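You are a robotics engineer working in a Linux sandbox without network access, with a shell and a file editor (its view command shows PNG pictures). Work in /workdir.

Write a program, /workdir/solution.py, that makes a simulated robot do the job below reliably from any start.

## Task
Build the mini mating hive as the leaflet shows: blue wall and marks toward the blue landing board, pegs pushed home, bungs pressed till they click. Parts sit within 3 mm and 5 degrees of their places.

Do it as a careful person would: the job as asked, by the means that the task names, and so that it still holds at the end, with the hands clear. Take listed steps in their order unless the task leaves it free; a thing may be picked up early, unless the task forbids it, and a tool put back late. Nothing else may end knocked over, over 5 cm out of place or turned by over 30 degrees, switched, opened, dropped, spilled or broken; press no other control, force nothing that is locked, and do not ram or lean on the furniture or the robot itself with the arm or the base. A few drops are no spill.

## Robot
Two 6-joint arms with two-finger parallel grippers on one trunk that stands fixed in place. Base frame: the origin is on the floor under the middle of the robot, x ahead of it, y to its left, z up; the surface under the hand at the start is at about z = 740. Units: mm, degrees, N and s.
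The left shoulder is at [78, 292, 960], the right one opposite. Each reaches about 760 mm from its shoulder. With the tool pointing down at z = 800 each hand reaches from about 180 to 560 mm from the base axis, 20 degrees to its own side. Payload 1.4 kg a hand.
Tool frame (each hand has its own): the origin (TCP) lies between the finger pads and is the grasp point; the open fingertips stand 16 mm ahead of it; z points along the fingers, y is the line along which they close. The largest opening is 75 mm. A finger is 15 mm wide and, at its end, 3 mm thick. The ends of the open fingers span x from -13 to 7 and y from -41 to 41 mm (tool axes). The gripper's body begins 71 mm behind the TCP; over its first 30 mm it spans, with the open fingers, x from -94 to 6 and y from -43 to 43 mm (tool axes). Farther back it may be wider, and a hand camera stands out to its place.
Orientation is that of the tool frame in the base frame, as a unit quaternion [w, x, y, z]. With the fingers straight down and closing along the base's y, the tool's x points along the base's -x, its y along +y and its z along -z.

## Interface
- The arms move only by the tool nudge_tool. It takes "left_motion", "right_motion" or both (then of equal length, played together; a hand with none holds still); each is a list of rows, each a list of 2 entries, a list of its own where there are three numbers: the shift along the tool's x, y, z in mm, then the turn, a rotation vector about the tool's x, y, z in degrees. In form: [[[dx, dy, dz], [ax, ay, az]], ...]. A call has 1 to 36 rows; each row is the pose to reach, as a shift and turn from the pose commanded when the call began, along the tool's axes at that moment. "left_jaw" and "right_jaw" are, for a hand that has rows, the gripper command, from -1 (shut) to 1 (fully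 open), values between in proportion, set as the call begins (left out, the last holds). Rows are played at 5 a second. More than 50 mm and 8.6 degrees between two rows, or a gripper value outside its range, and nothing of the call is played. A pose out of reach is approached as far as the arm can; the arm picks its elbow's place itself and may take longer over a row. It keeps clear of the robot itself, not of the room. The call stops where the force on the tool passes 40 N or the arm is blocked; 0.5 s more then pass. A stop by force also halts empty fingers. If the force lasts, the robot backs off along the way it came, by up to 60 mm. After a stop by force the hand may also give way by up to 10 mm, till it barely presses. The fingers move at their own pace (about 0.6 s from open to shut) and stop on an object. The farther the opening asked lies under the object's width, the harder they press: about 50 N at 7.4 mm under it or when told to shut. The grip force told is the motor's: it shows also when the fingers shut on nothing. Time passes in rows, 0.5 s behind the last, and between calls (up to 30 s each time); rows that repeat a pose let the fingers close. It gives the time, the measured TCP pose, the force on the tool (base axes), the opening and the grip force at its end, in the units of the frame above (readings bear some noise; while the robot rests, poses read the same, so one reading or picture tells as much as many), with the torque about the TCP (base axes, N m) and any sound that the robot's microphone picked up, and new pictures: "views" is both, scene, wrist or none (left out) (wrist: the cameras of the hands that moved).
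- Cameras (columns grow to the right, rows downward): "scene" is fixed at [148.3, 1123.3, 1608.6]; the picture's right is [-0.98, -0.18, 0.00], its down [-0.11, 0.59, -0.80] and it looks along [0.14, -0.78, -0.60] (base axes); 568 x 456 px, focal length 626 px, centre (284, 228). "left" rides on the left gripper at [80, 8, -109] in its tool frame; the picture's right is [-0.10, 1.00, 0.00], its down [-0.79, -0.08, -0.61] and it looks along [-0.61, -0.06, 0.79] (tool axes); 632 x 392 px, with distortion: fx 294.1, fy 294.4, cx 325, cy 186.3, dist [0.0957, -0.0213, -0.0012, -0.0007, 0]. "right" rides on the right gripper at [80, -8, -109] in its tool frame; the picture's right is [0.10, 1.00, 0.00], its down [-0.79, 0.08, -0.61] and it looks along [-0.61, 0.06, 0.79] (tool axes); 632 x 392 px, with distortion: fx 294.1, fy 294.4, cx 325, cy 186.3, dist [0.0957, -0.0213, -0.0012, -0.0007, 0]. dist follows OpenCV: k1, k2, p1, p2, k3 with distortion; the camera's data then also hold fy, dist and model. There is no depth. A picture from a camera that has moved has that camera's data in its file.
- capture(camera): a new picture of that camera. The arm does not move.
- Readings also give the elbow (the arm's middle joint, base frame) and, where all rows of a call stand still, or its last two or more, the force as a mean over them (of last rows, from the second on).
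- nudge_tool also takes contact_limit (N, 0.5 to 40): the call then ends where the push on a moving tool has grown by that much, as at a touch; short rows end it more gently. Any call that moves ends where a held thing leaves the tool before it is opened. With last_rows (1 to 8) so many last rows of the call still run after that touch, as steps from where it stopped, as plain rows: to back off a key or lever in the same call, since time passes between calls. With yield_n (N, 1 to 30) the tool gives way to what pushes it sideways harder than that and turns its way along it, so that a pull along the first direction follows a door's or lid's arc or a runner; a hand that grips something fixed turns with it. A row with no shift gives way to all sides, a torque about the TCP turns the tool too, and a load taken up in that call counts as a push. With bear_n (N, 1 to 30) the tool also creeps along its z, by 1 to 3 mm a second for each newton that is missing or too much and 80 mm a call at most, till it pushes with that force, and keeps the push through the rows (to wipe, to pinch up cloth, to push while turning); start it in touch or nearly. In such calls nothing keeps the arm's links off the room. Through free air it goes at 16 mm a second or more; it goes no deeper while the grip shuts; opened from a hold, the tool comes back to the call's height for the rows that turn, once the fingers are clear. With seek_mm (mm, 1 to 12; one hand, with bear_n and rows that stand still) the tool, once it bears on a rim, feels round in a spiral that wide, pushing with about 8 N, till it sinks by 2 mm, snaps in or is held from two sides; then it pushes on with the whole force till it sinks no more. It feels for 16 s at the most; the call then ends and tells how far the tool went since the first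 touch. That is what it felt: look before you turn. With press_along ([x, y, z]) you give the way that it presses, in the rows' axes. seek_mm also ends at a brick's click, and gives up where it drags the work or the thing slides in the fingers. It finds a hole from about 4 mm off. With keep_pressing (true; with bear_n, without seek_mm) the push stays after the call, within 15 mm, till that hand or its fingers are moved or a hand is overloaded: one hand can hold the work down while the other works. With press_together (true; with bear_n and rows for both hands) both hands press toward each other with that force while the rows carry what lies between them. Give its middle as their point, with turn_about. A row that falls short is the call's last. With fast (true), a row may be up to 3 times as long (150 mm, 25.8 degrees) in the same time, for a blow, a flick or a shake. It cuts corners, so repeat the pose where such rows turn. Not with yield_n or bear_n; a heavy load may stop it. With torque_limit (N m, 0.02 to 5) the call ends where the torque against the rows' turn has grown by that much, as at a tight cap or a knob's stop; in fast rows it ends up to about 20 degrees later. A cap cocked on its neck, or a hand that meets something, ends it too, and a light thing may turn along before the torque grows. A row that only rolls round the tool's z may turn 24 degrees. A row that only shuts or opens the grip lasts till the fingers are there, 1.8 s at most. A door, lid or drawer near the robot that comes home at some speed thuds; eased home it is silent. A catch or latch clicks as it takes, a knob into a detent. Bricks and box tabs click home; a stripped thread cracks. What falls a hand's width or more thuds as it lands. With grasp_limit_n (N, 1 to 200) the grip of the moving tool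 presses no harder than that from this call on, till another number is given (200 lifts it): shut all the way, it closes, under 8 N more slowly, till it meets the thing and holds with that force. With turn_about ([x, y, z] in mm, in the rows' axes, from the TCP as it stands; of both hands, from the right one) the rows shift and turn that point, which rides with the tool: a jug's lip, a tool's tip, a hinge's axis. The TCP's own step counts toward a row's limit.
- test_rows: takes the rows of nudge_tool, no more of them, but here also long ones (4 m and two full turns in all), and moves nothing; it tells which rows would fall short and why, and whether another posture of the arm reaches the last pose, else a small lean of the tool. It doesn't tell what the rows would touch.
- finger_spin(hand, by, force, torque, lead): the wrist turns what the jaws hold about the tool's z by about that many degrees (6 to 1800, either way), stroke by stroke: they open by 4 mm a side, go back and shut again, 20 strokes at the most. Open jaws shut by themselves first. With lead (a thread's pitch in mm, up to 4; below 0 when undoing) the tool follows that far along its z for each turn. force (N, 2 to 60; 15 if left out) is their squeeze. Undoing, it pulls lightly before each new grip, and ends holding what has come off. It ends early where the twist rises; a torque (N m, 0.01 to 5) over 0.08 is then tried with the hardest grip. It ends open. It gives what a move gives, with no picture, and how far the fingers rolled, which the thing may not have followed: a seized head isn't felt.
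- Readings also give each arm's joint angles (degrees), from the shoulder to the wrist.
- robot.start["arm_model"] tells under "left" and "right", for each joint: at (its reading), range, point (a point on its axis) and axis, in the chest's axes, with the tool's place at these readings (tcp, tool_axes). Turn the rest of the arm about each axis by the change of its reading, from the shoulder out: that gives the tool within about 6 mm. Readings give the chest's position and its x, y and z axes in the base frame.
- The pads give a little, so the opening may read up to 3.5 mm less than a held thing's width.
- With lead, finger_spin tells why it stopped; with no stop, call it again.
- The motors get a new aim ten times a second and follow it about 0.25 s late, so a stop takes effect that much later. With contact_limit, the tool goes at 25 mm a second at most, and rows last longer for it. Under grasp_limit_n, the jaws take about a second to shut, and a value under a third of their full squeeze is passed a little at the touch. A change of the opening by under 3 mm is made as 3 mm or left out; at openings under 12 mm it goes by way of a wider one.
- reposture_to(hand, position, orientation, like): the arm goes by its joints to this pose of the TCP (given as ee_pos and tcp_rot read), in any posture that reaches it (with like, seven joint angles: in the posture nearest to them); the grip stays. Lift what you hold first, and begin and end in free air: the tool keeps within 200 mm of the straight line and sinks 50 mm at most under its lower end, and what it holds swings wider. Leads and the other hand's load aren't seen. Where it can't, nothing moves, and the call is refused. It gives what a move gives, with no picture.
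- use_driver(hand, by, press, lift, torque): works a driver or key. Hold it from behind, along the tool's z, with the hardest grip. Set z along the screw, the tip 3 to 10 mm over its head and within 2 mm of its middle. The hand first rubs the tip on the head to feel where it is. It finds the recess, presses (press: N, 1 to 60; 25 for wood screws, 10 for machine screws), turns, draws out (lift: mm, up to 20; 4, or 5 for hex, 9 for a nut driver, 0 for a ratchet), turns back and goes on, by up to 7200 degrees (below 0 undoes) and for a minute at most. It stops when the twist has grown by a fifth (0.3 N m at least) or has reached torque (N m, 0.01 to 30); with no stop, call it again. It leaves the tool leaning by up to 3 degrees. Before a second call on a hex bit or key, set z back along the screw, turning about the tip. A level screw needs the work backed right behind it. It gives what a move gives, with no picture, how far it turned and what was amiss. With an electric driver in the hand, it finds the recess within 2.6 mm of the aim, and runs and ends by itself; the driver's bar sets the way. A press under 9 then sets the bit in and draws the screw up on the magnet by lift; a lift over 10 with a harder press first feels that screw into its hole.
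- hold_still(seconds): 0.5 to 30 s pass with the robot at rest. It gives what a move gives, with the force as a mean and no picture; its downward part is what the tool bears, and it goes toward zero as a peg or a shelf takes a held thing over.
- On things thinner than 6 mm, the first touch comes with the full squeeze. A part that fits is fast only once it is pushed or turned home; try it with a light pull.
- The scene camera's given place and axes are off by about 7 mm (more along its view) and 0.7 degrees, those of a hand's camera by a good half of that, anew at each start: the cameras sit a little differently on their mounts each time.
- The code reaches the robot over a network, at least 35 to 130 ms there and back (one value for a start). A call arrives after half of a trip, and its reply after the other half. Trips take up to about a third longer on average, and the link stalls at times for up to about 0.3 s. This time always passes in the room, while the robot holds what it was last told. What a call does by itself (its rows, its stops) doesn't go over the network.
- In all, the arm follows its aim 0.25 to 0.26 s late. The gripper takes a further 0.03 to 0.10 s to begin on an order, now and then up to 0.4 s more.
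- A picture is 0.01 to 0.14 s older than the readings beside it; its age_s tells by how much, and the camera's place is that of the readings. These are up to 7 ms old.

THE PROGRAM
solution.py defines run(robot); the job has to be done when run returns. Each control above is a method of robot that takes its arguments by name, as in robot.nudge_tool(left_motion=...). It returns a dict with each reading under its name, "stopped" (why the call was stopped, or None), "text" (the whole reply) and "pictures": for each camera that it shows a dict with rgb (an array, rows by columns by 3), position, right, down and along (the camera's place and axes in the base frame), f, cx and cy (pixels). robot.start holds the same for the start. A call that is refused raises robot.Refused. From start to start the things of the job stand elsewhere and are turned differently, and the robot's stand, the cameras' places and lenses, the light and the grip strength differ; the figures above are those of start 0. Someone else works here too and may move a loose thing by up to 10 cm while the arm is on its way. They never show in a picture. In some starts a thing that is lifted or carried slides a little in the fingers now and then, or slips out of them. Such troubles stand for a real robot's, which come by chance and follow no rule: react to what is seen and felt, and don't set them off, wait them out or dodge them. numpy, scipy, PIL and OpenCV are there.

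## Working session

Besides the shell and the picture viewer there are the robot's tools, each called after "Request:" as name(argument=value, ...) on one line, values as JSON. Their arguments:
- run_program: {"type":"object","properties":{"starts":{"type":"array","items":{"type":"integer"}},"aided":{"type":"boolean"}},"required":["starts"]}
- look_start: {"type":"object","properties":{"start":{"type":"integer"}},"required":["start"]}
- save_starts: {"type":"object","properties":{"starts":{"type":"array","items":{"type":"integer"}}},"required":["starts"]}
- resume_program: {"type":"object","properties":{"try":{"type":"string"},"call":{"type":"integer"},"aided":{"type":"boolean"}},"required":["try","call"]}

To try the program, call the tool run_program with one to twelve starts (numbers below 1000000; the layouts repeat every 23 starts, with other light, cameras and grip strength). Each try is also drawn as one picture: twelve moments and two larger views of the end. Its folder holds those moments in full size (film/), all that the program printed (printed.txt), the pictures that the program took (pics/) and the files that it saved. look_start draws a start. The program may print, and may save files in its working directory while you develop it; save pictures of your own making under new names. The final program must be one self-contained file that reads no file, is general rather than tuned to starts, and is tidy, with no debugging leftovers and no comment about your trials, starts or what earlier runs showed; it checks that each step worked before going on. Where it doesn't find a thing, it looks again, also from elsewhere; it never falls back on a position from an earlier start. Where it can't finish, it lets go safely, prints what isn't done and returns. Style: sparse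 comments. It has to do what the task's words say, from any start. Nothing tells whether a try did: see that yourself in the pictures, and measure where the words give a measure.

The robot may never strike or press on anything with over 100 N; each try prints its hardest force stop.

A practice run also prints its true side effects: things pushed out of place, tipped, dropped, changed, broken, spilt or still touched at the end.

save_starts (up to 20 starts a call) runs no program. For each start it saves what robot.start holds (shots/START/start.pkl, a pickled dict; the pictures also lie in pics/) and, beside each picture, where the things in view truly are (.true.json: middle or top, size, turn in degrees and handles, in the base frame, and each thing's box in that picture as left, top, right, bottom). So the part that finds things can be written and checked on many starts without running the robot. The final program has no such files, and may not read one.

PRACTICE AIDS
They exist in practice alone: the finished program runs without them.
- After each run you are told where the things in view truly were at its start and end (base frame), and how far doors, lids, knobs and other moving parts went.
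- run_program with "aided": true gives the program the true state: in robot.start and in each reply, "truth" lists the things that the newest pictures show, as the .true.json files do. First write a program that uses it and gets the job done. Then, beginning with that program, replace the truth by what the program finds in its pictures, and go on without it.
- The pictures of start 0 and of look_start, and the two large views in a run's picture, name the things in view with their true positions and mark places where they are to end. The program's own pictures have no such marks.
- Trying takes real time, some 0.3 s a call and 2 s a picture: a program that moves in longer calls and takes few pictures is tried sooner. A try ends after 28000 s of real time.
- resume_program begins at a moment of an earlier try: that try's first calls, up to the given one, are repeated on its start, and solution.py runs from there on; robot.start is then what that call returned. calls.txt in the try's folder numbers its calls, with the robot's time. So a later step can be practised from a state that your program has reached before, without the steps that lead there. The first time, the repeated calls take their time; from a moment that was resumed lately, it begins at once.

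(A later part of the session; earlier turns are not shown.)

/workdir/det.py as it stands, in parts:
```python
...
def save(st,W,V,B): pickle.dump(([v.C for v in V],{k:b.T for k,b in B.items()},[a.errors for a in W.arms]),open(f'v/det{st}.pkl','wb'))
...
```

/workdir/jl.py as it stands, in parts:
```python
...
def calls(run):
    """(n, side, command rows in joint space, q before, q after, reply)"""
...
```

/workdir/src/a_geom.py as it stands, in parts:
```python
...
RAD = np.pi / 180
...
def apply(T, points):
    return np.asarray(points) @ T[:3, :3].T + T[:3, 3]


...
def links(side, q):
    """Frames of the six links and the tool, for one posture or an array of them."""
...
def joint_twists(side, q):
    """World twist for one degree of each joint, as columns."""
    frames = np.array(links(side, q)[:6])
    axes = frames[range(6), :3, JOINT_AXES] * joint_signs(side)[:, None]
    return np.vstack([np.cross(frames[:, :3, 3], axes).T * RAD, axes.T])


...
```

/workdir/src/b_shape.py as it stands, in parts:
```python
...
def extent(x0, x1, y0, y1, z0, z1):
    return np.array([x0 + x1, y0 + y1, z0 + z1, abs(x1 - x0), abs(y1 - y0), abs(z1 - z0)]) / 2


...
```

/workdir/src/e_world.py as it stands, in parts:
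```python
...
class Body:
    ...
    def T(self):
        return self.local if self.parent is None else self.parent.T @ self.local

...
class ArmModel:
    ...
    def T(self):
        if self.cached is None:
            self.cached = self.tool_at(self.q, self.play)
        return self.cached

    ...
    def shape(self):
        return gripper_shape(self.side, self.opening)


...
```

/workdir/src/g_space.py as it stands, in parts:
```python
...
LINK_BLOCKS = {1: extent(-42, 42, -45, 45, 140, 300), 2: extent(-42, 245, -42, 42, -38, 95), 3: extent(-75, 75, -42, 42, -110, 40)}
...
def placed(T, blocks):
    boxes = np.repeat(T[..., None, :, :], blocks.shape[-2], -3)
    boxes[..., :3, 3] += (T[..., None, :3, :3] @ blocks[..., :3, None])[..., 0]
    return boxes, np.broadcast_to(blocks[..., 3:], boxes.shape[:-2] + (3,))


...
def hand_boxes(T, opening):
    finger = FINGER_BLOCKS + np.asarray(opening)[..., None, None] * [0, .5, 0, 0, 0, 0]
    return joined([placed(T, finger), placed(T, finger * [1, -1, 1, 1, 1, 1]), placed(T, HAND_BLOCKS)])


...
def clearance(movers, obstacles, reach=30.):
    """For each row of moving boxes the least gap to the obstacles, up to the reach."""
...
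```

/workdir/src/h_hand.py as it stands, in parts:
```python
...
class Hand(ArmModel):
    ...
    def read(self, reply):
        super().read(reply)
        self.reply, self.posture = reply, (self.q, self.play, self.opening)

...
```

```bash
cd /workdir && cat src/a_geom.py src/b_shape.py; cat runs/021_start14/dev.txt | tail -60
```

```text
"""Builds the mini mating hive with two arms and their hand cameras."""
import collections
import functools
import itertools

import cv2
import numpy as np
from scipy.sparse.csgraph import dijkstra
from scipy.spatial import ConvexHull
from scipy.spatial.distance import cdist
from scipy.spatial.transform import Rotation

cv2.setNumThreads(1)

# ---------------------------------------------------------------- geometry (mm, degrees)

RAD = np.pi / 180
TABLE_Z = 740.
NEWTON_PER_MM3 = 6e-6
UP = np.array([0., 0., 1.])
norm = np.linalg.norm


def unit(v):
    return np.asarray(v, float) / (norm(v) + 1e-12)


def skew(v):
    return np.array([[0, -v[2], v[1]], [v[2], 0, -v[0]], [-v[1], v[0], 0]])


def rot(v):
    return cv2.Rodrigues(np.array(v, float) * RAD)[0]


def rotvec(R):
    return Rotation.from_matrix(R).as_rotvec(degrees=True)


def rx(a):
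    return rot([a, 0, 0])


def ry(a):
    return rot([0, a, 0])


def rz(a):
    return rot([0, 0, a])


def pose(p=(0, 0, 0), R=None):
    T = np.eye(4)
    T[:3, 3] = p
    if R is not None:
        T[:3, :3] = R
    return T


def inv(T):
    out = np.zeros_like(T)
    out[..., :3, :3] = np.swapaxes(T[..., :3, :3], -1, -2)
    out[..., :3, 3] = -(out[..., :3, :3] @ T[..., :3, 3:])[..., 0]
    out[..., 3, 3] = 1
    return out


def apply(T, points):
    return np.asarray(points) @ T[:3, :3].T + T[:3, 3]


def twist(x):
    return pose(x[:3], rot(x[3:]))


def untwist(T):
    return np.r_[T[:3, 3], rotvec(T[:3, :3])]


def adjoint(T):
    A = np.zeros((6, 6))
    A[:3, :3] = A[3:, 3:] = T[:3, :3]
    A[:3, 3:] = skew(T[:3, 3]) @ T[:3, :3] * RAD
    return A


def gap(A, B):
    d = untwist(inv(A) @ B)
    return norm(d[:3]), norm(d[3:])


def blend(A, B, share):
    return A @ twist(untwist(inv(A) @ B) * share)


def heading(v):
    return np.arctan2(v[1], v[0]) / RAD


def quaternion_matrix(q):
    return Rotation.from_quat([q[1], q[2], q[3], q[0]]).as_matrix()


# ---------------------------------------------------------------- kinematics (side: left 1, right -1)

DOWN = np.diag([-1., 1., -1.])
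Q_MIN = np.array([-148., -88, 2, -88, 2, -118])
Q_MAX = np.array([173., 118, 175, 88, 178, 118])
UPPER_ARM, FOREARM, FOREARM_ANGLE = 264., np.hypot(245, 60), heading([245, 60])
JOINT_AXES = [2, 1, 1, 1, 0, 2]
TOOL = pose([-44, 0, -166.3], DOWN)


def joint_signs(side):
    return np.array([-side, 1, 1, 1, side, side])


def links(side, q):
    """Frames of the six links and the tool, for one posture or an array of them."""
    angles = (np.asarray(q, float) - [0, 0, 90, 90, 90, 0]) * joint_signs(side) * RAD
    shifts = [(60, 300 * side, 960), (20, 0, 0), (0, 0, UPPER_ARM), (245, 0, 60), (0, 0, -74), (0, 0, 0)]
    frames, T = [], np.eye(4)
    for j, (axis, shift) in enumerate(zip(JOINT_AXES, shifts)):
        step = np.empty(angles.shape[:-1] + (4, 4))
        step[...] = pose(shift)
        a, b = (axis + 1) % 3, (axis + 2) % 3
        step[..., a, a] = step[..., b, b] = np.cos(angles[..., j])
        step[..., b, a] = np.sin(angles[..., j])
        step[..., a, b] = -step[..., b, a]
        T = T @ step
        frames.append(T)
    return frames + [T @ TOOL]


def forward(side, q):
    return links(side, q)[-1]


def inverse(side, T):
    """Joint angles for one tool pose or an array of them; NaN where the arm is too short."""
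    R = T[..., :3, :3]
    wrist = T[..., :3, 3] - 166.3 * R[..., 2] - 44 * R[..., 0] - [60, 300 * side, 960]
    turn = np.arctan2(wrist[..., 1], wrist[..., 0])
    c, s = np.cos(turn)[..., None], np.sin(turn)[..., None]
    M = R @ DOWN
    ahead, across = c * M[..., 0, :] + s * M[..., 1, :], c * M[..., 1, :] - s * M[..., 0, :]
    roll = -np.arcsin(np.clip(across[..., 2], -1, 1))
    pitch = np.arctan2(ahead[..., 2], M[..., 2, 2])
    spin = np.arctan2(across[..., 0], across[..., 1])
    x = np.hypot(wrist[..., 0], wrist[..., 1]) - 20 + 74 * np.sin(pitch)
    z = wrist[..., 2] + 74 * np.cos(pitch)
    with np.errstate(invalid="ignore"):
        bend = np.arccos((x * x + z * z - UPPER_ARM ** 2 - FOREARM ** 2) / (2 * UPPER_ARM * FOREARM))
    shoulder = (np.arctan2(x, z) - np.arctan2(FOREARM * np.sin(bend), UPPER_ARM + FOREARM * np.cos(bend))) / RAD
    elbow = bend / RAD + FOREARM_ANGLE
    return np.stack([-side * turn / RAD, shoulder, elbow, pitch / RAD + 180 - shoulder - elbow,
                     90 + side * roll / RAD, side * spin / RAD], -1)


def joint_twists(side, q):
    """World twist for one degree of each joint, as columns."""
    frames = np.array(links(side, q)[:6])
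    axes = frames[range(6), :3, JOINT_AXES] * joint_signs(side)[:, None]
    return np.vstack([np.cross(frames[:, :3, 3], axes).T * RAD, axes.T])


def camera_mount(side):
    right, along = unit([-.0972 * side, .9953, 0]), np.array([-.6096, -.0595 * side, .7905])
    along = unit(along - right * (right @ along))
    return pose([80.1, 8.1 * side, -108.7], np.c_[right, np.cross(along, right), along])


# ---------------------------------------------------------------- shapes

AXIS_ORDER = {"z": [0, 1, 2], "y": [0, 2, 1], "x": [2, 0, 1]}
HALF_TURN = (0, 180)


def rect(x0, x1, y0, y1):
    return [(x0, y0), (x1, y0), (x1, y1), (x0, y1)]


def ring(x, y, radius, n=20, start=0):
    return [(x + radius * np.cos(a), y + radius * np.sin(a)) for a in (start + np.arange(n) * 360 / n) * RAD]


def mirrored(half):
    return half + [(-a, b) for a, b in half[::-1]]


def extent(x0, x1, y0, y1, z0, z1):
    return np.array([x0 + x1, y0 + y1, z0 + z1, abs(x1 - x0), abs(y1 - y0), abs(z1 - z0)]) / 2


class Shape:
    """Coloured faces for the cameras, a few blocks for collision tests and places to pinch."""

    def __init__(self, outline_only=False):
        self.vertices, self.faces, self.edges, self.blocks, self.grips = [], [], [], [], []
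        self.outline_only = outline_only

    def add_loop(self, points, height, axis):
        first = len(self.vertices)
        self.vertices += [np.array([a, b, height], float)[AXIS_ORDER[axis]] for a, b in points]
        return list(range(first, len(self.vertices)))

    def add_face(self, loops, normal, colour, lift=0.):
        self.faces.append((loops, normal, colour, lift))
        return len(self.faces) - 1

    def prism(self, axis, h0, h1, outline, cap, side=None, holes=(), top=None):
        order, lower, upper = AXIS_ORDER[axis], [], []
        bottom_face, top_face = self.add_face(lower, -UP[order], cap), self.add_face(upper, UP[order], cap)
        for k, points in enumerate([outline, *holes]):
            a, b = self.add_loop(points, h0, axis), self.add_loop(top if top and not k else points, h1, axis)
            lower.append(a)
            upper.append(b)
            P, V, walls = np.array(points, float), self.vertices, []
            outward = np.sign(np.sum(P[:, 0] * np.roll(P[:, 1], -1) - P[:, 1] * np.roll(P[:, 0], -1))) * (-1 if k else 1)
            for i in range(len(P)):
                j = (i + 1) % len(P)
                normal = unit(skew(V[a[j]] - V[a[i]]) @ (V[b[i]] - V[a[i]]))
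                normal *= outward * np.sign(normal @ np.array([P[j, 1] - P[i, 1], P[i, 0] - P[j, 0], 0])[order])
                walls.append(self.add_face([[a[i], a[j], b[j], b[i]]], normal, side or cap))
                self.edges += [(a[i], a[j], bottom_face, walls[i]), (b[i], b[j], top_face, walls[i])]
            self.edges += [(a[i], b[i], walls[i - 1], walls[i]) for i in range(len(P))]
        return self

    def block(self, x0, x1, y0, y1, z0, z1):
        self.blocks.append(extent(x0, x1, y0, y1, z0, z1))
        return self

    def grip(self, axes, *bounds):
        """The last block, or one with these bounds, can be pinched along these axes."""
        self.grips += [("xyz".index(axis), extent(*bounds) if bounds else self.blocks[-1]) for axis in axes]
        return self

    def box(self, x0, x1, y0, y1, z0, z1, cap, side=None):
        return self.prism("z", z0, z1, rect(x0, x1, y0, y1), cap, side).block(x0, x1, y0, y1, z0, z1)

    def mark(self, axis, height, sign, points, colour):
        loop = self.add_loop(points, height, axis)
        face = self.add_face([loop], sign * UP[AXIS_ORDER[axis]], colour, .2)
        self.edges += [(loop[i - 1], loop[i], face, face) for i in range(len(loop))]
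        return self

    def done(self, turns=(0,)):
        """The shape looks the same after these turns about its z."""
        self.turns = np.array([pose(R=rz(a)) for a in turns])
        self.vertices, self.edges, self.blocks = np.array(self.vertices), np.array(self.edges), np.array(self.blocks)
        self.normals, self.colours, self.lifts = (np.array([f[k] for f in self.faces], float) for k in (1, 2, 3))
        self.anchors = self.vertices[[f[0][0][0] for f in self.faces]]
        self.corners = np.concatenate([f[0][0] for f in self.faces])
        self.first_corners = np.cumsum([0] + [len(f[0][0]) for f in self.faces[:-1]])
        a, b = self.edges[:, 2], self.edges[:, 3]
        self.rounded = ((self.normals[a] * self.normals[b]).sum(1) > .9) & (a != b)
        self.centre = (self.vertices.min(0) + self.vertices.max(0)) / 2
        self.radius = norm(self.vertices - self.centre, axis=1).max()
        weights = 8 * self.blocks[:, 3:].prod(1) * NEWTON_PER_MM3
        self.weight, self.weight_centre = weights.sum(), np.average(self.blocks[:, :3], 0, weights)
        return self

    def rests(self):
        """Poses in which it lies on the table, each with the angle at which it would tip, steadiest first."""
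        hull, found = ConvexHull(self.vertices), []
        for down, offset in zip(hull.equations[:, :3], hull.equations[:, 3]):
            if all(T[2, :3] @ down > -.995 for T, _ in found):
                R = Rotation.align_vectors([-UP], [down])[0].as_matrix()
                foot = (self.vertices[self.vertices @ down + offset > -.3] - self.weight_centre) @ R.T
                margin = cv2.pointPolygonTest(cv2.convexHull(foot[:, :2].astype(np.float32)), (0, 0), True)
                found.append((pose((TABLE_Z - offset) * UP - R @ self.weight_centre * [1, 1, 0], R), heading([-foot[0, 2], margin])))
        return sorted([rest for rest in found if rest[1] > 5], key=lambda rest: -rest[1])


TABLE, DARK = (128, 82, 55), (45, 43, 44)
# z, back x, inner y, outer y
FINGER = [(16, -5.8, 0, 3.1), (-8.3, -24, 0, 6.8), (-37.2, -50.9, 2, 18.6), (-48.8, -80, 2.5, 23.5), (-62.4, -88, 2.5, 23.6)]


def gripper_shape(side, opening):
    shape, half = Shape(outline_only=True), opening / 2
    for sign in (1, -1):
        cuts = [rect(6.5, back, sign * (half + inner), sign * (half + outer)) for _, back, inner, outer in FINGER]
        for k in range(len(FINGER) - 1):
            shape.prism("z", FINGER[k + 1][0], FINGER[k][0], cuts[k + 1], DARK, top=cuts[k])
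    shape.box(-6.5, 6.5, side * (half - 35.1), side * (half + 23.6), -69.7, -62.9, DARK)
    shape.box(-60, 6.5, side * (half + 2.5), side * (half + 23.6), -69.7, -62.4, DARK)
    return shape.box(-85, -3, -38.6, 38.6, -100, -68.5, DARK).done()

 280   582    line 7.9 [ 2.79 -3.73  7.45 -0.34  0.23  0.  ] floor [397.7 116.5 740. ]
 280   582       aim [6.2 6.5 0.2] 2.4 [ 0.1  0.7 -1.4  0.4  0.4 -0.1]
 281   583       aim [1.2 1.6 0.3] 6.1 [ 0.1 -0.   0.1 -0.3  0.4 -0.2]
 282   585       aim [0.3 0.5 0.2] 6.1 [ 0.1 -0.1  0.2 -0.1  0.4  0.1]
 283   585    see lr flo:93/434 frar:55/117 smar:85/96 fra5:32/40 fra6:66/41 fra7:78/32 fra8:84/37 lid:92/145 cup:36/22 lad:40/15 scr:56/598 yel:39/23 bun17:69/29 walr:54/158 gre:90/10 par:88/43 lon3:88/101 lon4:96/81 whi:95/109 bun16:95/41
 283   585    in hand [ 1.110e+01  1.000e-01  1.660e+01  4.000e-01 -1.364e+02  1.000e-01]
 283   585    line 11.9 [-1.63  1.19 11.24  0.31  0.56  0.19] floor [397.6 116.5 740. ]
 283   585       aim [0.4 1.  0.1] 6.2 [ 0.1 -0.2  0.3 -0.3  0.3  0.2]
 284   588    entered 6.5 [-5.92  0.14  5.3   0.42  1.06  0.2 ] floor [397.6 116.5 740. ]
 286   590    see lr flo:90/470 frar:53/117 smar:87/100 fra5:36/39 fra6:62/42 fra7:81/31 fra8:86/36 lid:96/137 cup:45/20 lad:43/14 scr:53/565 yel:43/21 bun17:71/28 walr:52/149 par:92/39 lon3:91/97 lon4:97/86 whi:94/108 bun16:93/45
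 286   590    in hand [ 1.11e+01  1.00e-01  1.67e+01  4.00e-01 -1.36e+02  1.00e-01]
 286   590    line 11.3 [ 0.41  2.16 10.94  0.33 -0.16 -0.15] floor [397.6 116.5 740. ]
 286   590       aim [2.1 1.4 0.4] 5.9 [ 0.  -0.2  0.7 -1.1 -0.4  0.1]
 287   592       aim [1.8 0.5 0.1] 3.4 [ 0.   0.2 -0.2  0.1 -0.2 -0. ]
 288   593       aim [1.  1.5 0.2] 3.7 [ 0.   0.1 -0.4  0.5  0.3  0.2]
 289   595       aim [0.9 0.7 0.1] 3.4 [ 0.   0.2 -0.4  0.4 -0.2 -0. ]
 290   595    see lr flo:89/559 frar:56/116 smar:88/97 fra5:35/37 fra6:62/42 fra7:78/32 fra8:81/36 lid:90/135 cov:25/8 cup:42/19 lad:44/16 scr:58/579 yel:40/20 bun17:73/30 walr:53/132 gre:50/8 par:55/40 lon3:89/101 lon4:98/83 whi:94/108 bun16:91/45
 290   595    in hand [ 1.100e+01  1.000e-01  1.670e+01  4.000e-01 -1.364e+02  1.000e-01]
 290   595    line 9.2 [ 0.29  1.31  8.34  0.48  0.65 -0.19] floor [397.6 116.5 740. ]
 290   595       aim [0.8 1.1 0.3] 3.3 [ 0.1  0.3 -0.8  1.1  0.1 -0.2]
 291   597       aim [0.9 1.7 0.4] 3.3 [ 0.1  0.3 -0.8  1.1 -0.  -0. ]
 292   598       aim [0.7 0.5 0.4] 3.9 [ 0.1  0.2 -0.8  1.1  0.4 -0. ]
 293   599    see lr flo:90/515 frar:54/118 smar:88/96 fra5:37/38 fra6:62/42 fra7:79/33 fra8:83/36 lid:89/132 cov:22/9 cup:45/20 lad:43/14 scr:55/573 yel:48/23 bun17:73/30 walr:55/153 gre:78/9 par:59/49 lon3:89/93 lon4:98/82 whi:94/109 bun16:95/42
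 293   599    in hand [ 1.110e+01  1.000e-01  1.670e+01  4.000e-01 -1.364e+02  1.000e-01]
 293   599    line 9.9 [-0.62  0.47  8.91  0.38  0.86  0.2 ] floor [397.6 116.5 740. ]
 293   599       aim [1.1 1.3 0.4] 3.9 [ 0.1  0.2 -0.7  1.   0.4  0. ]
 294   601       aim [1.6 2.6 0.2] 3.3 [ 0.1  0.3 -0.7  1.  -0.2 -0.4]
 295   602       aim [0.4 0.4 0.3] 3.7 [ 0.1  0.2 -0.8  1.1  0.2 -0.3]
 296   604    entered 6.3 [-6.12 -0.53  5.21  0.64  0.79  0.64] floor [397.6 116.5 740. ]
 298   607    see lr flo:90/428 frar:48/120 smar:89/95 fra5:39/38 fra6:65/43 fra7:76/33 fra8:83/35 lid:93/145 cup:36/22 lad:43/14 scr:57/572 yel:53/19 bun17:73/33 walr:59/155 gre:75/8 par:60/45 lon3:91/98 lon4:96/85 whi:95/109 bun16:96/47
 298   607    in hand [ 1.100e+01  1.000e-01  1.670e+01  4.000e-01 -1.364e+02  1.000e-01]
 298   607    line 12.3 [-1.11  1.19 11.95  0.16  0.24 -0.15] floor [397.6 116.5 740. ]
 298   607       aim [2.8 1.4 0.3] 6.9 [ 0.1  0.1  0.1 -0.5  0.  -0.1]
 299   608       aim [1.3 0.9 0.2] 7.5 [ 0.1 -0.1  0.   0.2  0.3 -0.2]
 300   610       aim [0.3 0.8 0.1] 5.0 [ 0.1 -0.   0.   0.1  0.2  0.1]
 301   610    see lr flo:90/348 frar:45/120 smar:87/97 fra5:33/43 fra6:62/45 fra7:77/31 fra8:88/34 lid:92/109 cup:67/18 lad:33/12 scr:55/470 yel:33/24 bun17:63/27 walr:57/100 par:80/30 lon3:89/64 lon4:94/64 whi:96/73 bun16:97/29
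 301   610    in hand [ 1.100e+01  1.000e-01  1.690e+01  4.000e-01 -1.363e+02  1.000e-01]
 301   610    line 10.1 [-2.3   1.29  9.61  0.31  0.33  0.18] floor [397.6 116.5 740. ]
 301   610       aim [0.8 0.4 0. ] 4.6 [ 0.  -0.1  0.3 -0.3  0.1  0.2]
 302   613    entered 6.0 [-5.16  3.19  4.72  0.71  1.   -0.05] floor [397.6 116.5 740. ]
 302   613  TROUBLE Trouble('the screen does not go in')
 303   614  move screen right lay 8.1
 303   614 Traceback (most recent call last):
  File "solution.py", line 2258, in run
    resume(B); B.fill(B.unfilled[0]); checkpoint(B)
               ~~~~~~^^^^^^^^^^^^^^^
  File "solution.py", line 2131, in fill
    self.bring(part, seat)
    ~~~~~~~~~~^^^^^^^^^^^^
  File "solution.py", line 2104, in bring
    if self.advance(part, seat, aside):
       ~~~~~~~~~~~~^^^^^^^^^^^^^^^^^^^
  File "solution.py", line 2065, in advance
    self.put(hand, self.room, Seat(part.name, move.details, [], None))
    ~~~~~~~~^^^^^^^^^^^^^^^^^^^^^^^^^^^^^^^^^^^^^^^^^^^^^^^^^^^^^^^^^^
  File "solution.py", line 2217, in trial_put
    axes = np.array([np.cross([0, 1, 0], way), [0, 1, 0], way]); depths = apply(seat.pose, corners) @ way; gate = seat.gates[0]
                                                                                                                  ~~~~~~~~~~^^^
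IndexError: list index out of range
```

View /workdir/start0/pics/000_scene.png

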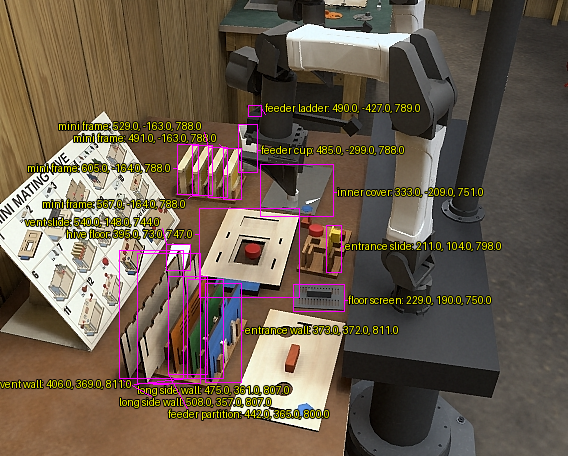

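```bash
cd /workdir && grep -o "scr:[0-9]*/[0-9]*" runs/019_start0/dev.txt | tail -30 | tr '\n' ' '; echo; grep -o "scr:[0-9]*/[0-9]*" runs/019_start14/dev.txt | tr '\n' ' '; echo; cat pv.py; grep -n "in hand\|pick\|width" runs/019_start14/dev.txt | head -30
```

```text
scr:88/1166 scr:92/561 scr:93/519 scr:86/580 scr:70/744 scr:75/506 scr:67/705 scr:68/522 scr:79/620 
scr:87/1192 scr:97/422 scr:95/480 scr:68/530 scr:64/684 scr:71/658 scr:64/649 scr:67/639 scr:70/643 scr:64/657 scr:65/655 scr:64/639 scr:63/634 scr:61/629 scr:65/654 scr:67/636 scr:64/646 scr:63/632 scr:63/642 scr:61/633 scr:65/647 scr:63/647 scr:65/667 scr:62/641 scr:61/636 scr:65/643 scr:62/637 scr:65/499 scr:65/628 scr:65/629 scr:64/467 scr:64/635 scr:63/628 scr:64/624 scr:64/631 scr:60/469 scr:64/639 scr:63/628 scr:63/636 scr:62/694 scr:64/634 scr:64/645 scr:68/638 scr:64/647 scr:67/627 scr:64/478 scr:64/636 scr:63/487 scr:68/646 scr:65/634 scr:64/496 scr:64/475 scr:64/642 scr:65/480 scr:63/475 scr:65/650 scr:63/485 scr:85/625 scr:87/421 scr:82/587 scr:86/430 scr:92/496 
# pv.py RUN call:cam[:x0,y0,x1,y1] ... -> v/a.png
exec(open('dev2.py').read())
run=sys.argv[1];L={o['n']:o for o in log2(run)};ims=[]
for a in sys.argv[2:]:
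    w=a.split(':');n=int(w[0]);cam={'l':'left','r':'right','s':'scene'}[w[1]]
    while cam not in L[n]['pictures']:n-=1
    im=pic(run,L[n],cam);im=im['rgb'] if isinstance(im,dict) else im;im=im[:,:,::-1]
    if len(w)>2:x0,y0,x1,y1=map(int,w[2].split(','));im=im[y0:y1,x0:x1]
    s=min(760/im.shape[1],480/im.shape[0]);im=cv2.resize(im,None,fx=s,fy=s,interpolation=cv2.INTER_CUBIC);cv2.putText(im,f'{n}{w[1]}',(5,20),0,.7,(0,255,255),2)
    ims.append(np.pad(im,((0,480-im.shape[0]),(0,760-im.shape[1]),(0,0))))
if len(ims)>1 and len(ims)%2:ims.append(ims[0]*0)
cv2.imwrite('v/a.png',ims[0] if len(ims)==1 else np.vstack([np.hstack(ims[r:r+2]) for r in range(0,len(ims),2)]))
20:  42    82  pick bung left lay 8.2 lean 0 w 33.0 [ -1.   4.  18. 106. 146.  -0.]
25:  49   125    width 32.1 33.0 57.0
27:  51   127    in hand [-3.100e+00  1.000e-01  1.620e+01 -1.056e+02 -1.452e+02  7.000e-01]
30:  53   131    in hand [  -3.1    0.2   16.4 -105.2 -144.7    1.7]
38:  61   144  pick screen right seat 1.3 lean 0 w 7.6 [-23.   0.  23.   0. 165.  -0.]
44:  70   163    width 7.0 7.6 56.9
46:  72   166    in hand [ -10.3    0.2   28.4   -0.4 -164.9   -0. ]
49:  75   174    in hand [-9.800e+00  2.000e-01  2.790e+01 -3.000e-01 -1.642e+02  1.000e-01]
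51:  77   177    in hand [-1.000e+01  2.000e-01  2.800e+01 -2.000e-01 -1.647e+02  1.000e-01]
63:  86   189    in hand [-1.010e+01  2.000e-01  2.820e+01 -2.000e-01 -1.647e+02  1.000e-01]
72:  92   197    in hand [-1.020e+01  2.000e-01  2.830e+01 -1.000e-01 -1.647e+02  1.000e-01]
82: 100   209    in hand [ -10.2    0.2   28.2   -0.2 -164.9    0. ]
89: 104   214    in hand [-1.020e+01  2.000e-01  2.820e+01 -1.000e-01 -1.648e+02  0.000e+00]
96: 108   219    in hand [-1.020e+01  2.000e-01  2.830e+01 -1.000e-01 -1.648e+02  0.000e+00]
102: 112   225    in hand [-1.020e+01  1.000e-01  2.790e+01 -1.000e-01 -1.654e+02 -1.000e-01]
111: 118   233    in hand [-1.040e+01  1.000e-01  2.810e+01 -1.000e-01 -1.654e+02 -1.000e-01]
123: 127   245    in hand [-1.030e+01  1.000e-01  2.800e+01 -1.000e-01 -1.653e+02 -1.000e-01]
133: 135   257    in hand [-1.050e+01  1.000e-01  2.820e+01 -1.000e-01 -1.653e+02 -1.000e-01]
145: 144   269    in hand [-1.040e+01  1.000e-01  2.820e+01 -0.000e+00 -1.654e+02 -1.000e-01]
157: 153   281    in hand [-1.050e+01  1.000e-01  2.830e+01 -0.000e+00 -1.654e+02 -1.000e-01]
169: 163   296    in hand [ -10.3    0.2   28.    -0.  -165.3    0. ]
177: 168   302    in hand [ -10.4    0.2   28.1   -0.  -165.3    0. ]
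189: 177   314    in hand [ -10.5    0.2   28.3   -0.  -165.6    0. ]
196: 182   322    in hand [ -10.6    0.2   28.3   -0.  -165.4    0. ]
208: 191   334    in hand [ -10.5    0.2   28.2   -0.  -165.5    0. ]
215: 196   343    in hand [ -10.7    0.2   28.5    0.  -165.6    0. ]
217: 198   346    in hand [-1.050e+01  2.000e-01  2.810e+01  0.000e+00 -1.655e+02  1.000e-01]
225: 203   352    in hand [ -10.5    0.2   28.2    0.  -165.5    0. ]
234: 209   360    in hand [ -10.5    0.2   28.2    0.  -165.5    0. ]
239: 212   365    in hand [ -10.6    0.2   28.3    0.  -165.5    0. ]
```

```bash
cd /workdir && grep "TR" runs/021_start14/dev.txt | cut -c1-150 | head -48; echo; grep "TR" runs/020_start0/dev.txt | cut -c1-150 | head -34
```

```text
  70   164  TROUBLE Mislaid('the screen is not where it was thought to be')
  88   210  TROUBLE Mislaid('the screen is not where it was thought to be')
 109   262 TR q [ 48.  57.  63.  35.  69. -37.]
 115   271 TR 0 lean err [ 1.2 -1.5] s [-1  1] at [ 1.4 -2.   8.1 -2.9 -0.8 -0. ]
 116   272 TR    landed [ 1.6 -2.4  7.1 -3.  -0.8 -0. ]
 117   275 TR    swept [-3.3  2.2  6.  -2.2  0.1 -0.1]
 118   277 TR    swept [-5.2  3.4  5.6 -2.1  0.3  0. ]
 120   279 TR    floor moved [1.1 0.1 0. ]
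 124   285 TR 1 flat err [ 0.3 -0.3] s [-1 -1] at [ 0.4  2.1 10.9 -0.2  0.7  0.2]
 125   286 TR    landed [ 2.2  0.4  4.3 -0.7  0.2  0.3]
 126   289 TR    swept [-2.6  0.1  3.6 -1.2  1.7  0.7]
 127   291 TR    swept [-8.9  0.4  3.5 -1.9  3.7  1.3]
 128   292 TR    lowered [-4.4  0.1  4.2 -0.   1.1  0.3] 13
 130   295 TR    floor moved [ 0.1 -0.   0. ]
 135   302 TR 2 seek err [-0.3 -0.1] s [-1  1] at [-1.6  1.3 11.1  0.3  0.5 -0.3]
 136   303 TR    landed [ 0.3 -0.5  4.4 -0.3 -0.  -0.3]
 137   322 TR    sought [-6.6 -0.6  0.6  1.   5.9  0.3]  None 27
 140   325 TR    floor moved [2.2 0.8 0. ]
 145   332 TR 3 lean err [-1.2 -0.1] s [-1  1] at [-0.8 -1.   8.6 -2.5 -1.4 -0.5]
 146   334 TR    landed [-0.8 -1.1  8.  -2.5 -1.4 -0.5]
 147   336 TR    swept [-6.2  4.9  7.1 -1.  -0.4 -0.6]
 148   338 TR    swept [-11.   11.3   5.2   0.4   0.5  -0.8]
 150   340 TR    floor moved [ 0. -0.  0.]
 153   345 TR 4 flat err [-0.5  2. ] s [-1  1] at [-0.6  1.7  8.4  0.3  0.2 -0. ]
 154   347 TR    landed [-0.   1.2  6.5  0.3  0.1 -0. ]
 155   349 TR    swept [-3.8  5.1  4.9  1.1  0.9 -0.1]
 156   351 TR    swept [-9.4 11.2  5.3  2.5  2.1 -0.1]
 158   353 TR    floor moved [-0.   0.1  0. ]
 162   359 TR 5 seek err [ 0.1 -0.2] s [-1  1] at [-1.1  1.  11.8  0.4  0.4  0.2]
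 163   360 TR    landed [ 1.  -0.8  5.  -0.1 -0.2  0.2]
 164   379 TR    sought [ 0.4  2.6 -0.5  0.2  5.5  0.9]  None 25
 167   382 TR    floor moved [ 0.3 -0.2  0. ]
 175   393 TR 6 lean err [-0.2 -0.4] s [-1  1] at [ 1.  -1.4  7.6 -2.  -1.5  0.5]
 176   395 TR    landed [ 1.1 -1.6  7.3 -2.  -1.5  0.5]
 177   397 TR    swept [-2.3  1.1  6.3 -1.4 -0.7  0.6]
 178   399 TR    swept [-10.1   8.7   5.5   0.2   1.    0.7]
 180   401 TR    floor moved [0.1 0.3 0. ]
 183   406 TR 7 flat err [-0.6 -0.2] s [-1  1] at [ 0.  -0.8  6.6  0.5  0.5 -0.1]
 184   407 TR    landed [ 0.2 -0.6  5.5  0.6  0.4 -0.2]
 185   409 TR    swept [-1.7  0.3  4.   0.8  0.9 -0.1]
 186   412 TR    swept [-3.9  0.7  3.4  0.8  1.4 -0. ]
 187   413 TR    lowered [-3.9  0.3  3.4  0.2  0.9  0.1] 12
 189   416 TR    floor moved [ 0.  -0.1  0. ]
 193   421 TR 8 seek err [ 0.3 -0.1] s [-1  1] at [-0.9  1.  11.1  0.5  0.3  0.1]
 194   423 TR    landed [ 1.  -0.5  4.6  0.  -0.3  0. ]
 195   441 TR    sought [-11.3  -1.4   0.3   1.5   4.9  -0.3]  None 25
 198   444 TR    floor moved [0.3 0.4 0. ]
 203   451 TR 9 lean err [ 0.6 -0.1] s [-1  1] at [ 1.8 -1.2  8.8 -2.  -1.6 -0. ]

 109   238 TR q [ 31.  53.  54.  77.  89. -59.]
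 112   242 TR 0 lean err [ 1.2 -1.5] s [ 0 -1] at [ 1.8  1.9 19.2  3.1 -0.1  0. ]
 113   243 TR    landed [ 0.9  1.3 16.8  2.8  0.2 -0.1]
 114   245 TR    swept [ 0.8 -4.4 13.4  1.6  0.2 -0.1]
 115   248 TR    swept [ 0.7 -6.6 13.5  1.1  0.2 -0.1]
 117   250 TR    floor moved [-0.   0.1  0. ]
 120   254 TR 1 flat err [ 0.3 -0.3] s [ 0 -1] at [ 2.   3.6 19.1  0.5 -0.4 -0. ]
 121   256 TR    landed [ 1.1  2.5 15.7  0.1 -0.1 -0. ]
 122   258 TR    swept [ 0.7 -1.7 12.5 -0.8 -0.  -0. ]
 123   260 TR    swept [ 0.3 -2.2 12.5 -0.9  0.1 -0. ]
 124   262 TR    lowered [-0.2  0.   4.3  0.1 -0.1 -0. ] 12
 126   265 TR    floor moved [-0.1 -0.   0. ]
 129   269 TR 2 seek err [-0.3 -0.1] s [ 0 -1] at [ 0.5  1.3 18.4  0.4 -0.2 -0. ]
 130   270 TR    landed [-0.   0.5 16.3  0.2 -0.1 -0. ]
 131   289 TR    sought [-2.3  1.6 -1.3  0.6  0.2 -0. ]  None 24
 134   292 TR    floor moved [0.2 0.2 0. ]
 137   296 TR 3 lean err [-1.2 -0.1] s [ 0 -1] at [ 1.   3.3 17.7  2.8 -0.6  0. ]
 138   298 TR    landed [ 0.   2.1 13.8  2.4 -0.2  0. ]
 139   300 TR    swept [-1.1 -1.3 10.5  1.6  0.   0. ]
 140   302 TR    lowered [ 0.3 -0.   5.4  0.  -0.2  0. ] 10
 142   304 TR    floor moved [-0.1  0.2  0. ]
 145   308 TR 4 flat err [-0.5  2. ] s [ 0 -1] at [ 1.3  6.  19.2  0.5 -0.7  0.1]
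 146   310 TR    landed [ 0.6  5.2 16.5  0.2 -0.5  0.1]
 147   312 TR    swept [-0.9  2.8 13.8 -0.3 -0.2  0.1]
 148   314 TR    swept [-1.2  2.1 13.8 -0.5 -0.1  0.1]
 150   317 TR    floor moved [-0.1  0.   0. ]
 153   320 TR 5 seek err [ 0.1 -0.2] s [ 0 -1] at [ 0.8  2.3 18.7  0.7  0.1 -0.1]
 154   322 TR    landed [-0.7  1.  14.9  0.2  0.5 -0.1]
 155   340 TR    sought [-2.4  1.3 -1.3  0.2  0.9 -0. ]  None 24
 158   344 TR    floor moved [ 0.2 -0.   0. ]
 161   348 TR 6 lean err [-0.2 -0.4] s [ 0 -1] at [ 1.2  3.9 20.3  2.9 -0.5  0.1]
 162   350 TR    landed [-0.7  1.  12.4  2.   0.   0.1]
 163   352 TR    swept [-1.4 -1.5  8.7  1.4  0.2  0.1]
 164   354 TR    lowered [-0.2 -0.2  6.   0.1  0.1 -0.1] 10
```

```bash
cd /workdir && sed -n 1,32p runs/021_start14/dev.txt | cut -c1-170 | grep -v " see "; cat jl.py; python3 jl.py 021_start14 65 70 2>&1 | cut -c1-200
```

```text
  61   144 resumed (np.float64(0.023061453926572995), -19, '/workdir/runs/019_start14/cp61.pk')
  61   144  pick screen right seat 1.3 lean 0 w 7.6 [-23.   0.  23.   0. 165.  -0.]
  67   159    at grasp [ -5.7  -5.2 -12.7   0.3  -1.    0.2]
  68   161    at grasp [ -6.3  -5.1 -12.5   0.6  -1.    0.4]
  69   162    at grasp [ -6.5  -5.  -12.4   0.5  -1.   -0. ]
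  70   164  TROUBLE Mislaid('the screen is not where it was thought to be')
  70   164  find screen
  79   190   search screen 0.75 True [232. 206. 739.] [ 0. -0. 91.]
  79   190  pick screen right seat 1.3 lean 0 w 7.6 [-23.   0.  23.   0. 165.  -0.]
  85   205    at grasp [ 1.7 -0.8  1.2 -0.   0.2  0.1]
  86   206    at grasp [-2.9 -2.7 -2.9  0.1 -0.3  0.1]
  87   208    at grasp [-3.4 -2.3 -3.4  0.3 -0.7  0.3]
  88   210  TROUBLE Mislaid('the screen is not where it was thought to be')
  88   210  find screen
  97   236   search screen 0.75 True [234. 206. 740.] [ 0.  0. 92.]
  97   236  pick screen right seat 1.2 lean 0 w 7.6 [ -2.   0.  23.   0. 150.   0.]
 103   251    at grasp [ 0.6 -0.1  0.1  0.2  0.1  0.1]
 104   252    width 7.0 7.6 57.6
 106   255    in hand [   9.2    0.2   20.5   -0.2 -150.     0.3]
 106   255  move screen right seat 0.2
 109   262    in hand [ 9.20e+00  2.00e-01  2.06e+01 -1.00e-01 -1.50e+02  2.00e-01]
 109   262 TR q [ 48.  57.  63.  35.  69. -37.]
exec(open('dev2.py').read())
def calls(run):
    """(n, side, command rows in joint space, q before, q after, reply)"""
    L=log2(run);q={};C={};out=[]
    for o in L:
        if 'left_ee_pos' not in o or 'left_joint angles' not in o:continue
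        for name,side in(('left',1),('right',-1)):
            qq=np.delete(o[name+'_joint angles'],2);r=o['kw'].get(name+'_motion')
            if o['call']=='start':C[name]=forward(side,qq);C[name]=pose(o[name+'_ee_pos'],quaternion_matrix(o[name+'_tcp_rot']))
            if o['call']=='reposture_to' and o['kw']['hand']==name:C[name]=pose(o['kw']['position'],quaternion_matrix(o['kw']['orientation']))
            if r and o['call']=='nudge_tool':
                Ts=np.array([C[name]]+[C[name]@twist(np.r_[a,b]) for a,b in r]);C[name]=Ts[-1];out.append((o['n'],side,inverse(side,Ts),q[name],qq,o))
            q[name]=qq
    return out
if __name__=='__main__':
    for n,side,c,q0,q1,o in calls(sys.argv[1]):
        if int(sys.argv[2])<=n<=int(sys.argv[3]):print(n,side,len(c)-1,'q',q1.round(0),'cmd-q',(c[-1]-q1).round(1),'moved',(q1-q0).round(1),'last',(c[-2]-c[-1]).round(1)[:2])
65 -1 7 q [ 70.  57.  60.  47.  83. -20.] cmd-q [ 0.6  2.2 -3.  -0.4  1.2  1.3] moved [ 0.1  2.8 -1.9 -2.6  0.7  0.3] last [0. 0.]
66 -1 1 q [ 70.  57.  60.  47.  83. -20.] cmd-q [ 0.6  2.2 -3.  -0.4  1.2  1.3] moved [0. 0. 0. 0. 0. 0.] last [0. 0.]
67 -1 8 q [ 70.  60.  58.  45.  82. -20.] cmd-q [ 0.9  3.9 -3.1 -1.   0.   1.3] moved [ 0.2  3.1 -2.1 -1.7 -0.6  0.3] last [0. 0.]
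68 -1 6 q [ 70.  61.  58.  45.  83. -19.] cmd-q [ 0.8  3.8 -1.  -0.9  1.3  1. ] moved [ 0.1  0.1  0.1 -0.1  0.5  0.3] last [0. 0.]
69 -1 6 q [ 70.  61.  58.  45.  83. -20.] cmd-q [ 0.8  3.9 -1.  -0.9 -0.2 -0.2] moved [ 0.   0.   0.   0.  -0.3 -0.6] last [0. 0.]
70 -1 7 q [ 70.  56.  61.  47.  82. -20.] cmd-q [ 0.2 -1.5 -1.3  1.1  0.2  0. ] moved [-0.5 -4.3  2.9  2.  -0.4 -0.5] last [0. 0.]
```

```bash
cd /workdir && cat > /tmp/a.py <<'E'
exec(open('jl.py').read().split("if __name__")[0])
for n,side,c,q0,q1,o in calls('021_start14'):
    if n in (67,68,85,86,103):
        print(n,repr(o['text'][:160]),o['right_wrist_force'],o['t'])
        plate=placed(np.eye(4),extent(-160,163,-440,440,790,857)[None])
        for nm,q in(('read',q1),('cmd',c[-1])):
            fr=links(side,q);hb=hand_boxes(fr[6][None],17.)
            print('   ',nm,fr[6][:3,3].round(1),[round(clearance((hb[0][:,k:k+1],hb[1][:,k:k+1]),plate,60)[0],1) for k in range(14,18)],[round(clearance(placed(fr[k][None],b[None]),plate,60)[0],1) for k,b in LINK_BLOCKS.items()])
E
cat dev2.py | head -20; python3 /tmp/a.py
```

```text
import sys,pickle,json,inspect,time,os
os.environ['OPENBLAS_NUM_THREADS']='1'
for f in ('a_geom','b_shape','c_parts','d_view','e_world','f_find','g_space','h_hand'):exec(compile(open(f'src/{f}.py').read(),f,'exec'))
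np.set_printoptions(precision=2,suppress=True,linewidth=200)
_L={}
def log(run):
    if run not in _L:_L[run]=pickle.load(open(f'runs/{run}/log.pkl','rb'))
    return _L[run]
def start(s): return pickle.load(open(f'shots/{s}/start.pkl','rb'))
def truth(start):
    T={}
    for t in json.load(open(f'shots/{start%23}/pics/000_scene.true.json'))['things']:T.setdefault(t['name'],[]).append(t)
    return T
def defaults(f): return {k:v.default for k,v in inspect.signature(f).parameters.items()}
def overlay(v,items,scale=2,col=(0,255,0),up=None):
    im=cv2.resize(v.rgb,None,fx=scale,fy=scale,interpolation=cv2.INTER_CUBIC)
    for s in v.edges(items,range(len(items)),v.camera[2,:3],3. if scale<2.5 else 2.):
        for p in s.uv: cv2.circle(im,tuple(np.round(((p+.5)*scale-.5)*16).astype(int)),8,col,-1,cv2.LINE_AA,4)
    return im
def rectify(v,T,axis,h,a0,a1,b0,b1,s=4):
67 't: 158.9\nleft_ee_pos: [220.2, 575.0, 1013.2]\nleft_tcp_rot: [0.018, -0.502, 0.865, 0.023]\nleft_wrist_force: [3.3, 4.2, 2.6]\nleft_ft_torque: [0.0, 0.08, 0.08]\nlef' [-2.7, -8.0, 5.2] 158.9
    read [232.2 192.2 782.7] [np.float64(23.9), np.float64(34.5), np.float64(48.5), np.float64(44.0)] [np.float64(60.0), np.float64(60.0), np.float64(41.8)]
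    cmd [226.4 202.4 763.6] [np.float64(18.4), np.float64(28.8), np.float64(42.5), np.float64(37.9)] [np.float64(60.0), np.float64(60.0), np.float64(22.5)]
68 't: 160.7\nleft_ee_pos: [220.1, 575.0, 1013.2]\nleft_tcp_rot: [0.018, -0.502, 0.865, 0.023]\nleft_wrist_force: [3.0, 4.6, 1.7]\nleft_ft_torque: [0.0, 0.04, 0.04]\nlef' [1.1, 1.3, 9.9] 160.7
    read [232.3 191.6 781.3] [np.float64(23.7), np.float64(33.6), np.float64(47.6), np.float64(43.3)] [np.float64(60.0), np.float64(60.0), np.float64(40.6)]
    cmd [227.3 189.5 753. ] [np.float64(18.1), np.float64(27.8), np.float64(41.3), np.float64(36.8)] [np.float64(60.0), np.float64(56.2), np.float64(14.6)]
85 't: 205.1\nleft_ee_pos: [219.9, 579.4, 1010.1]\nleft_tcp_rot: [0.017, -0.499, 0.866, 0.03]\nleft_wrist_force: [-1.2, -4.1, -2.1]\nleft_ft_torque: [-0.01, -0.06, 0.04' [-2.3, -7.6, 1.9] 205.1
    read [228.4 188.5 767.1] [np.float64(20.3), np.float64(31.1), np.float64(45.1), np.float64(40.7)] [np.float64(60.0), np.float64(60.0), np.float64(27.7)]
    cmd [226.1 201.9 761.8] [np.float64(18.1), np.float64(28.5), np.float64(42.1), np.float64(37.5)] [np.float64(60.0), np.float64(60.0), np.float64(20.9)]
86 't: 206.4\nleft_ee_pos: [219.9, 579.5, 1010.1]\nleft_tcp_rot: [0.017, -0.499, 0.866, 0.03]\nleft_wrist_force: [-1.9, -3.6, -3.1]\nleft_ft_torque: [0.01, -0.03, 0.02]' [1.2, 0.2, -1.4] 206.4
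    read [229.9 191.5 773.6] [np.float64(21.4), np.float64(32.3), np.float64(46.3), np.float64(41.9)] [np.float64(60.0), np.float64(60.0), np.float64(33.6)]
    cmd [230.9 208.9 804.9] [np.float64(21.3), np.float64(47.1), np.float64(46.3), np.float64(41.6)] [np.float64(60.0), np.float64(60.0), np.float64(59.9)]
103 't: 251.2\nleft_ee_pos: [220.3, 580.0, 1010.8]\nleft_tcp_rot: [0.016, -0.5, 0.865, 0.028]\nleft_wrist_force: [-1.0, -2.2, -1.4]\nleft_ft_torque: [0.01, -0.03, 0.0]\nl' [-2.7, -5.9, 1.7] 251.2
    read [229.6 209.6 769.1] [np.float64(20.8), np.float64(33.0), np.float64(46.9), np.float64(43.7)] [np.float64(60.0), np.float64(60.0), np.float64(17.5)]
    cmd [231.7 223.  766.5] [np.float64(21.8), np.float64(32.9), np.float64(46.9), np.float64(43.9)] [np.float64(60.0), np.float64(60.0), np.float64(16.5)]
```

```bash
cd /workdir && cat > fr.py <<'E'
exec(open('jl.py').read().split("if __name__")[0])
import glob
R=[]
runs=sys.argv[1:] or [r.split('/')[1] for r in sorted(glob.glob('runs/01[5-9]_*')+glob.glob('runs/02*'))]
for k,run in enumerate(runs):
    try:C=calls(run) if int(run[:3])<20 or int(run[:3])>21 else []
    except Exception as e:continue
    for n,side,c,q0,q1,o in C:
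        nm='left' if side>0 else 'right'
        if o['stopped'] or len(c)<5 or not np.isfinite(c).all():continue
        w=np.sign(c[-1]-c[max(len(c)-5,0)]);ok=(abs(q1-q0)>1.5)&(np.sign(q1-q0)==w)&(abs(c[-1]-c[max(len(c)-5,0)])>.15)
        fr=links(side,q1);tw=joint_twists(side,q1)
        pts=np.array([fr[2][:3,3],fr[3][:3,3],fr[4][:3,3],apply(fr[6],[-44,0,-136]),fr[6][:3,3]])
        lev=(tw[:3]+np.cross(tw[3:].T,pts[:,None]).transpose(0,2,1)*RAD)[:,2]/RAD/1000
        for j in np.flatnonzero(ok):R.append((k*2+(side>0),j,w[j],c[-1,j]-q1[j],*lev[:,j],o[nm+'_gripper_force']>20,n,fr[6][2,3]))
R=np.array(R);np.save('v/fr.npy',R)
for j in range(6):
    D=R[(R[:,1]==j)&(R[:,9]==0)];w,y,lev=D[:,2],D[:,3],D[:,4:9]
    def fit(F,G,name):
        keep=np.ones(len(D),bool);s=np.ones(len(D))
        for it in range(6):
            X=np.c_[(w*s)[:,None]*np.c_[np.ones(len(D)),F],G];x=np.linalg.lstsq(X[keep],y[keep],rcond=None)[0]
            f=np.c_[np.ones(len(D)),F]@x[:1+F.shape[1]];b=G@x[1+F.shape[1]:];r=np.zeros(len(D));S=[]
            for g in np.unique(D[:,0]):
                m=D[:,0]==g;A=np.c_[w*f,np.ones(len(D))];mk=m&keep
                z=np.linalg.solve(A[mk].T@A[mk]+np.diag([.3,3]),A[mk].T@(y-b-w*f)[mk]);s[m]=1+z[0];r[m]=(y-b-w*f-A@z)[m];S.append(z)
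            keep=abs(r)<3.5*1.48*np.median(abs(r))
        print(j+1,name,len(D),keep.sum(),x.round(2),'rms',r[keep].std().round(3),'sd',np.std(S,0).round(2))
    fit(abs(lev[:,3:4]),lev[:,3:4],'now')
    if j==1:fit(-lev[:,[0,1,3]],lev[:,[3]],'full');fit(-lev[:,[0,3]],lev[:,[0,3]],'full2');fit(np.c_[lev[:,3]**2,-lev[:,3]],lev[:,[3]],'quad')
    if j==2:fit(-lev[:,[1,3]],lev[:,[3]],'full')
E
python3 fr.py
```

```text
1 now 318 273 [0.32 0.   0.  ] rms 0.152 sd [0.22 0.05]
2 now 397 391 [-0.17  3.32  1.13] rms 0.59 sd [0.33 0.28]
2 full 397 395 [ -1.21 -10.13   0.26   9.65   0.81] rms 0.631 sd [0.32 0.26]
2 full2 397 395 [ -1.19 -10.     9.78  -0.08   0.84] rms 0.631 sd [0.32 0.26]
2 quad 397 391 [ 1.46 14.75 -6.68  1.14] rms 0.594 sd [0.33 0.27]
3 now 873 862 [-0.14  2.89  0.7 ] rms 0.585 sd [0.53 0.15]
3 full 873 862 [-0.36  2.07  1.74  0.69] rms 0.584 sd [0.54 0.15]
4 now 762 753 [0.61 4.28 5.73] rms 0.397 sd [0.2  0.29]
5 now 127 122 [ 0.74 31.73  8.6 ] rms 0.183 sd [0.16 0.09]
6 now 334 332 [0.99 0.   0.  ] rms 0.29 sd [0.24 0.11]
```

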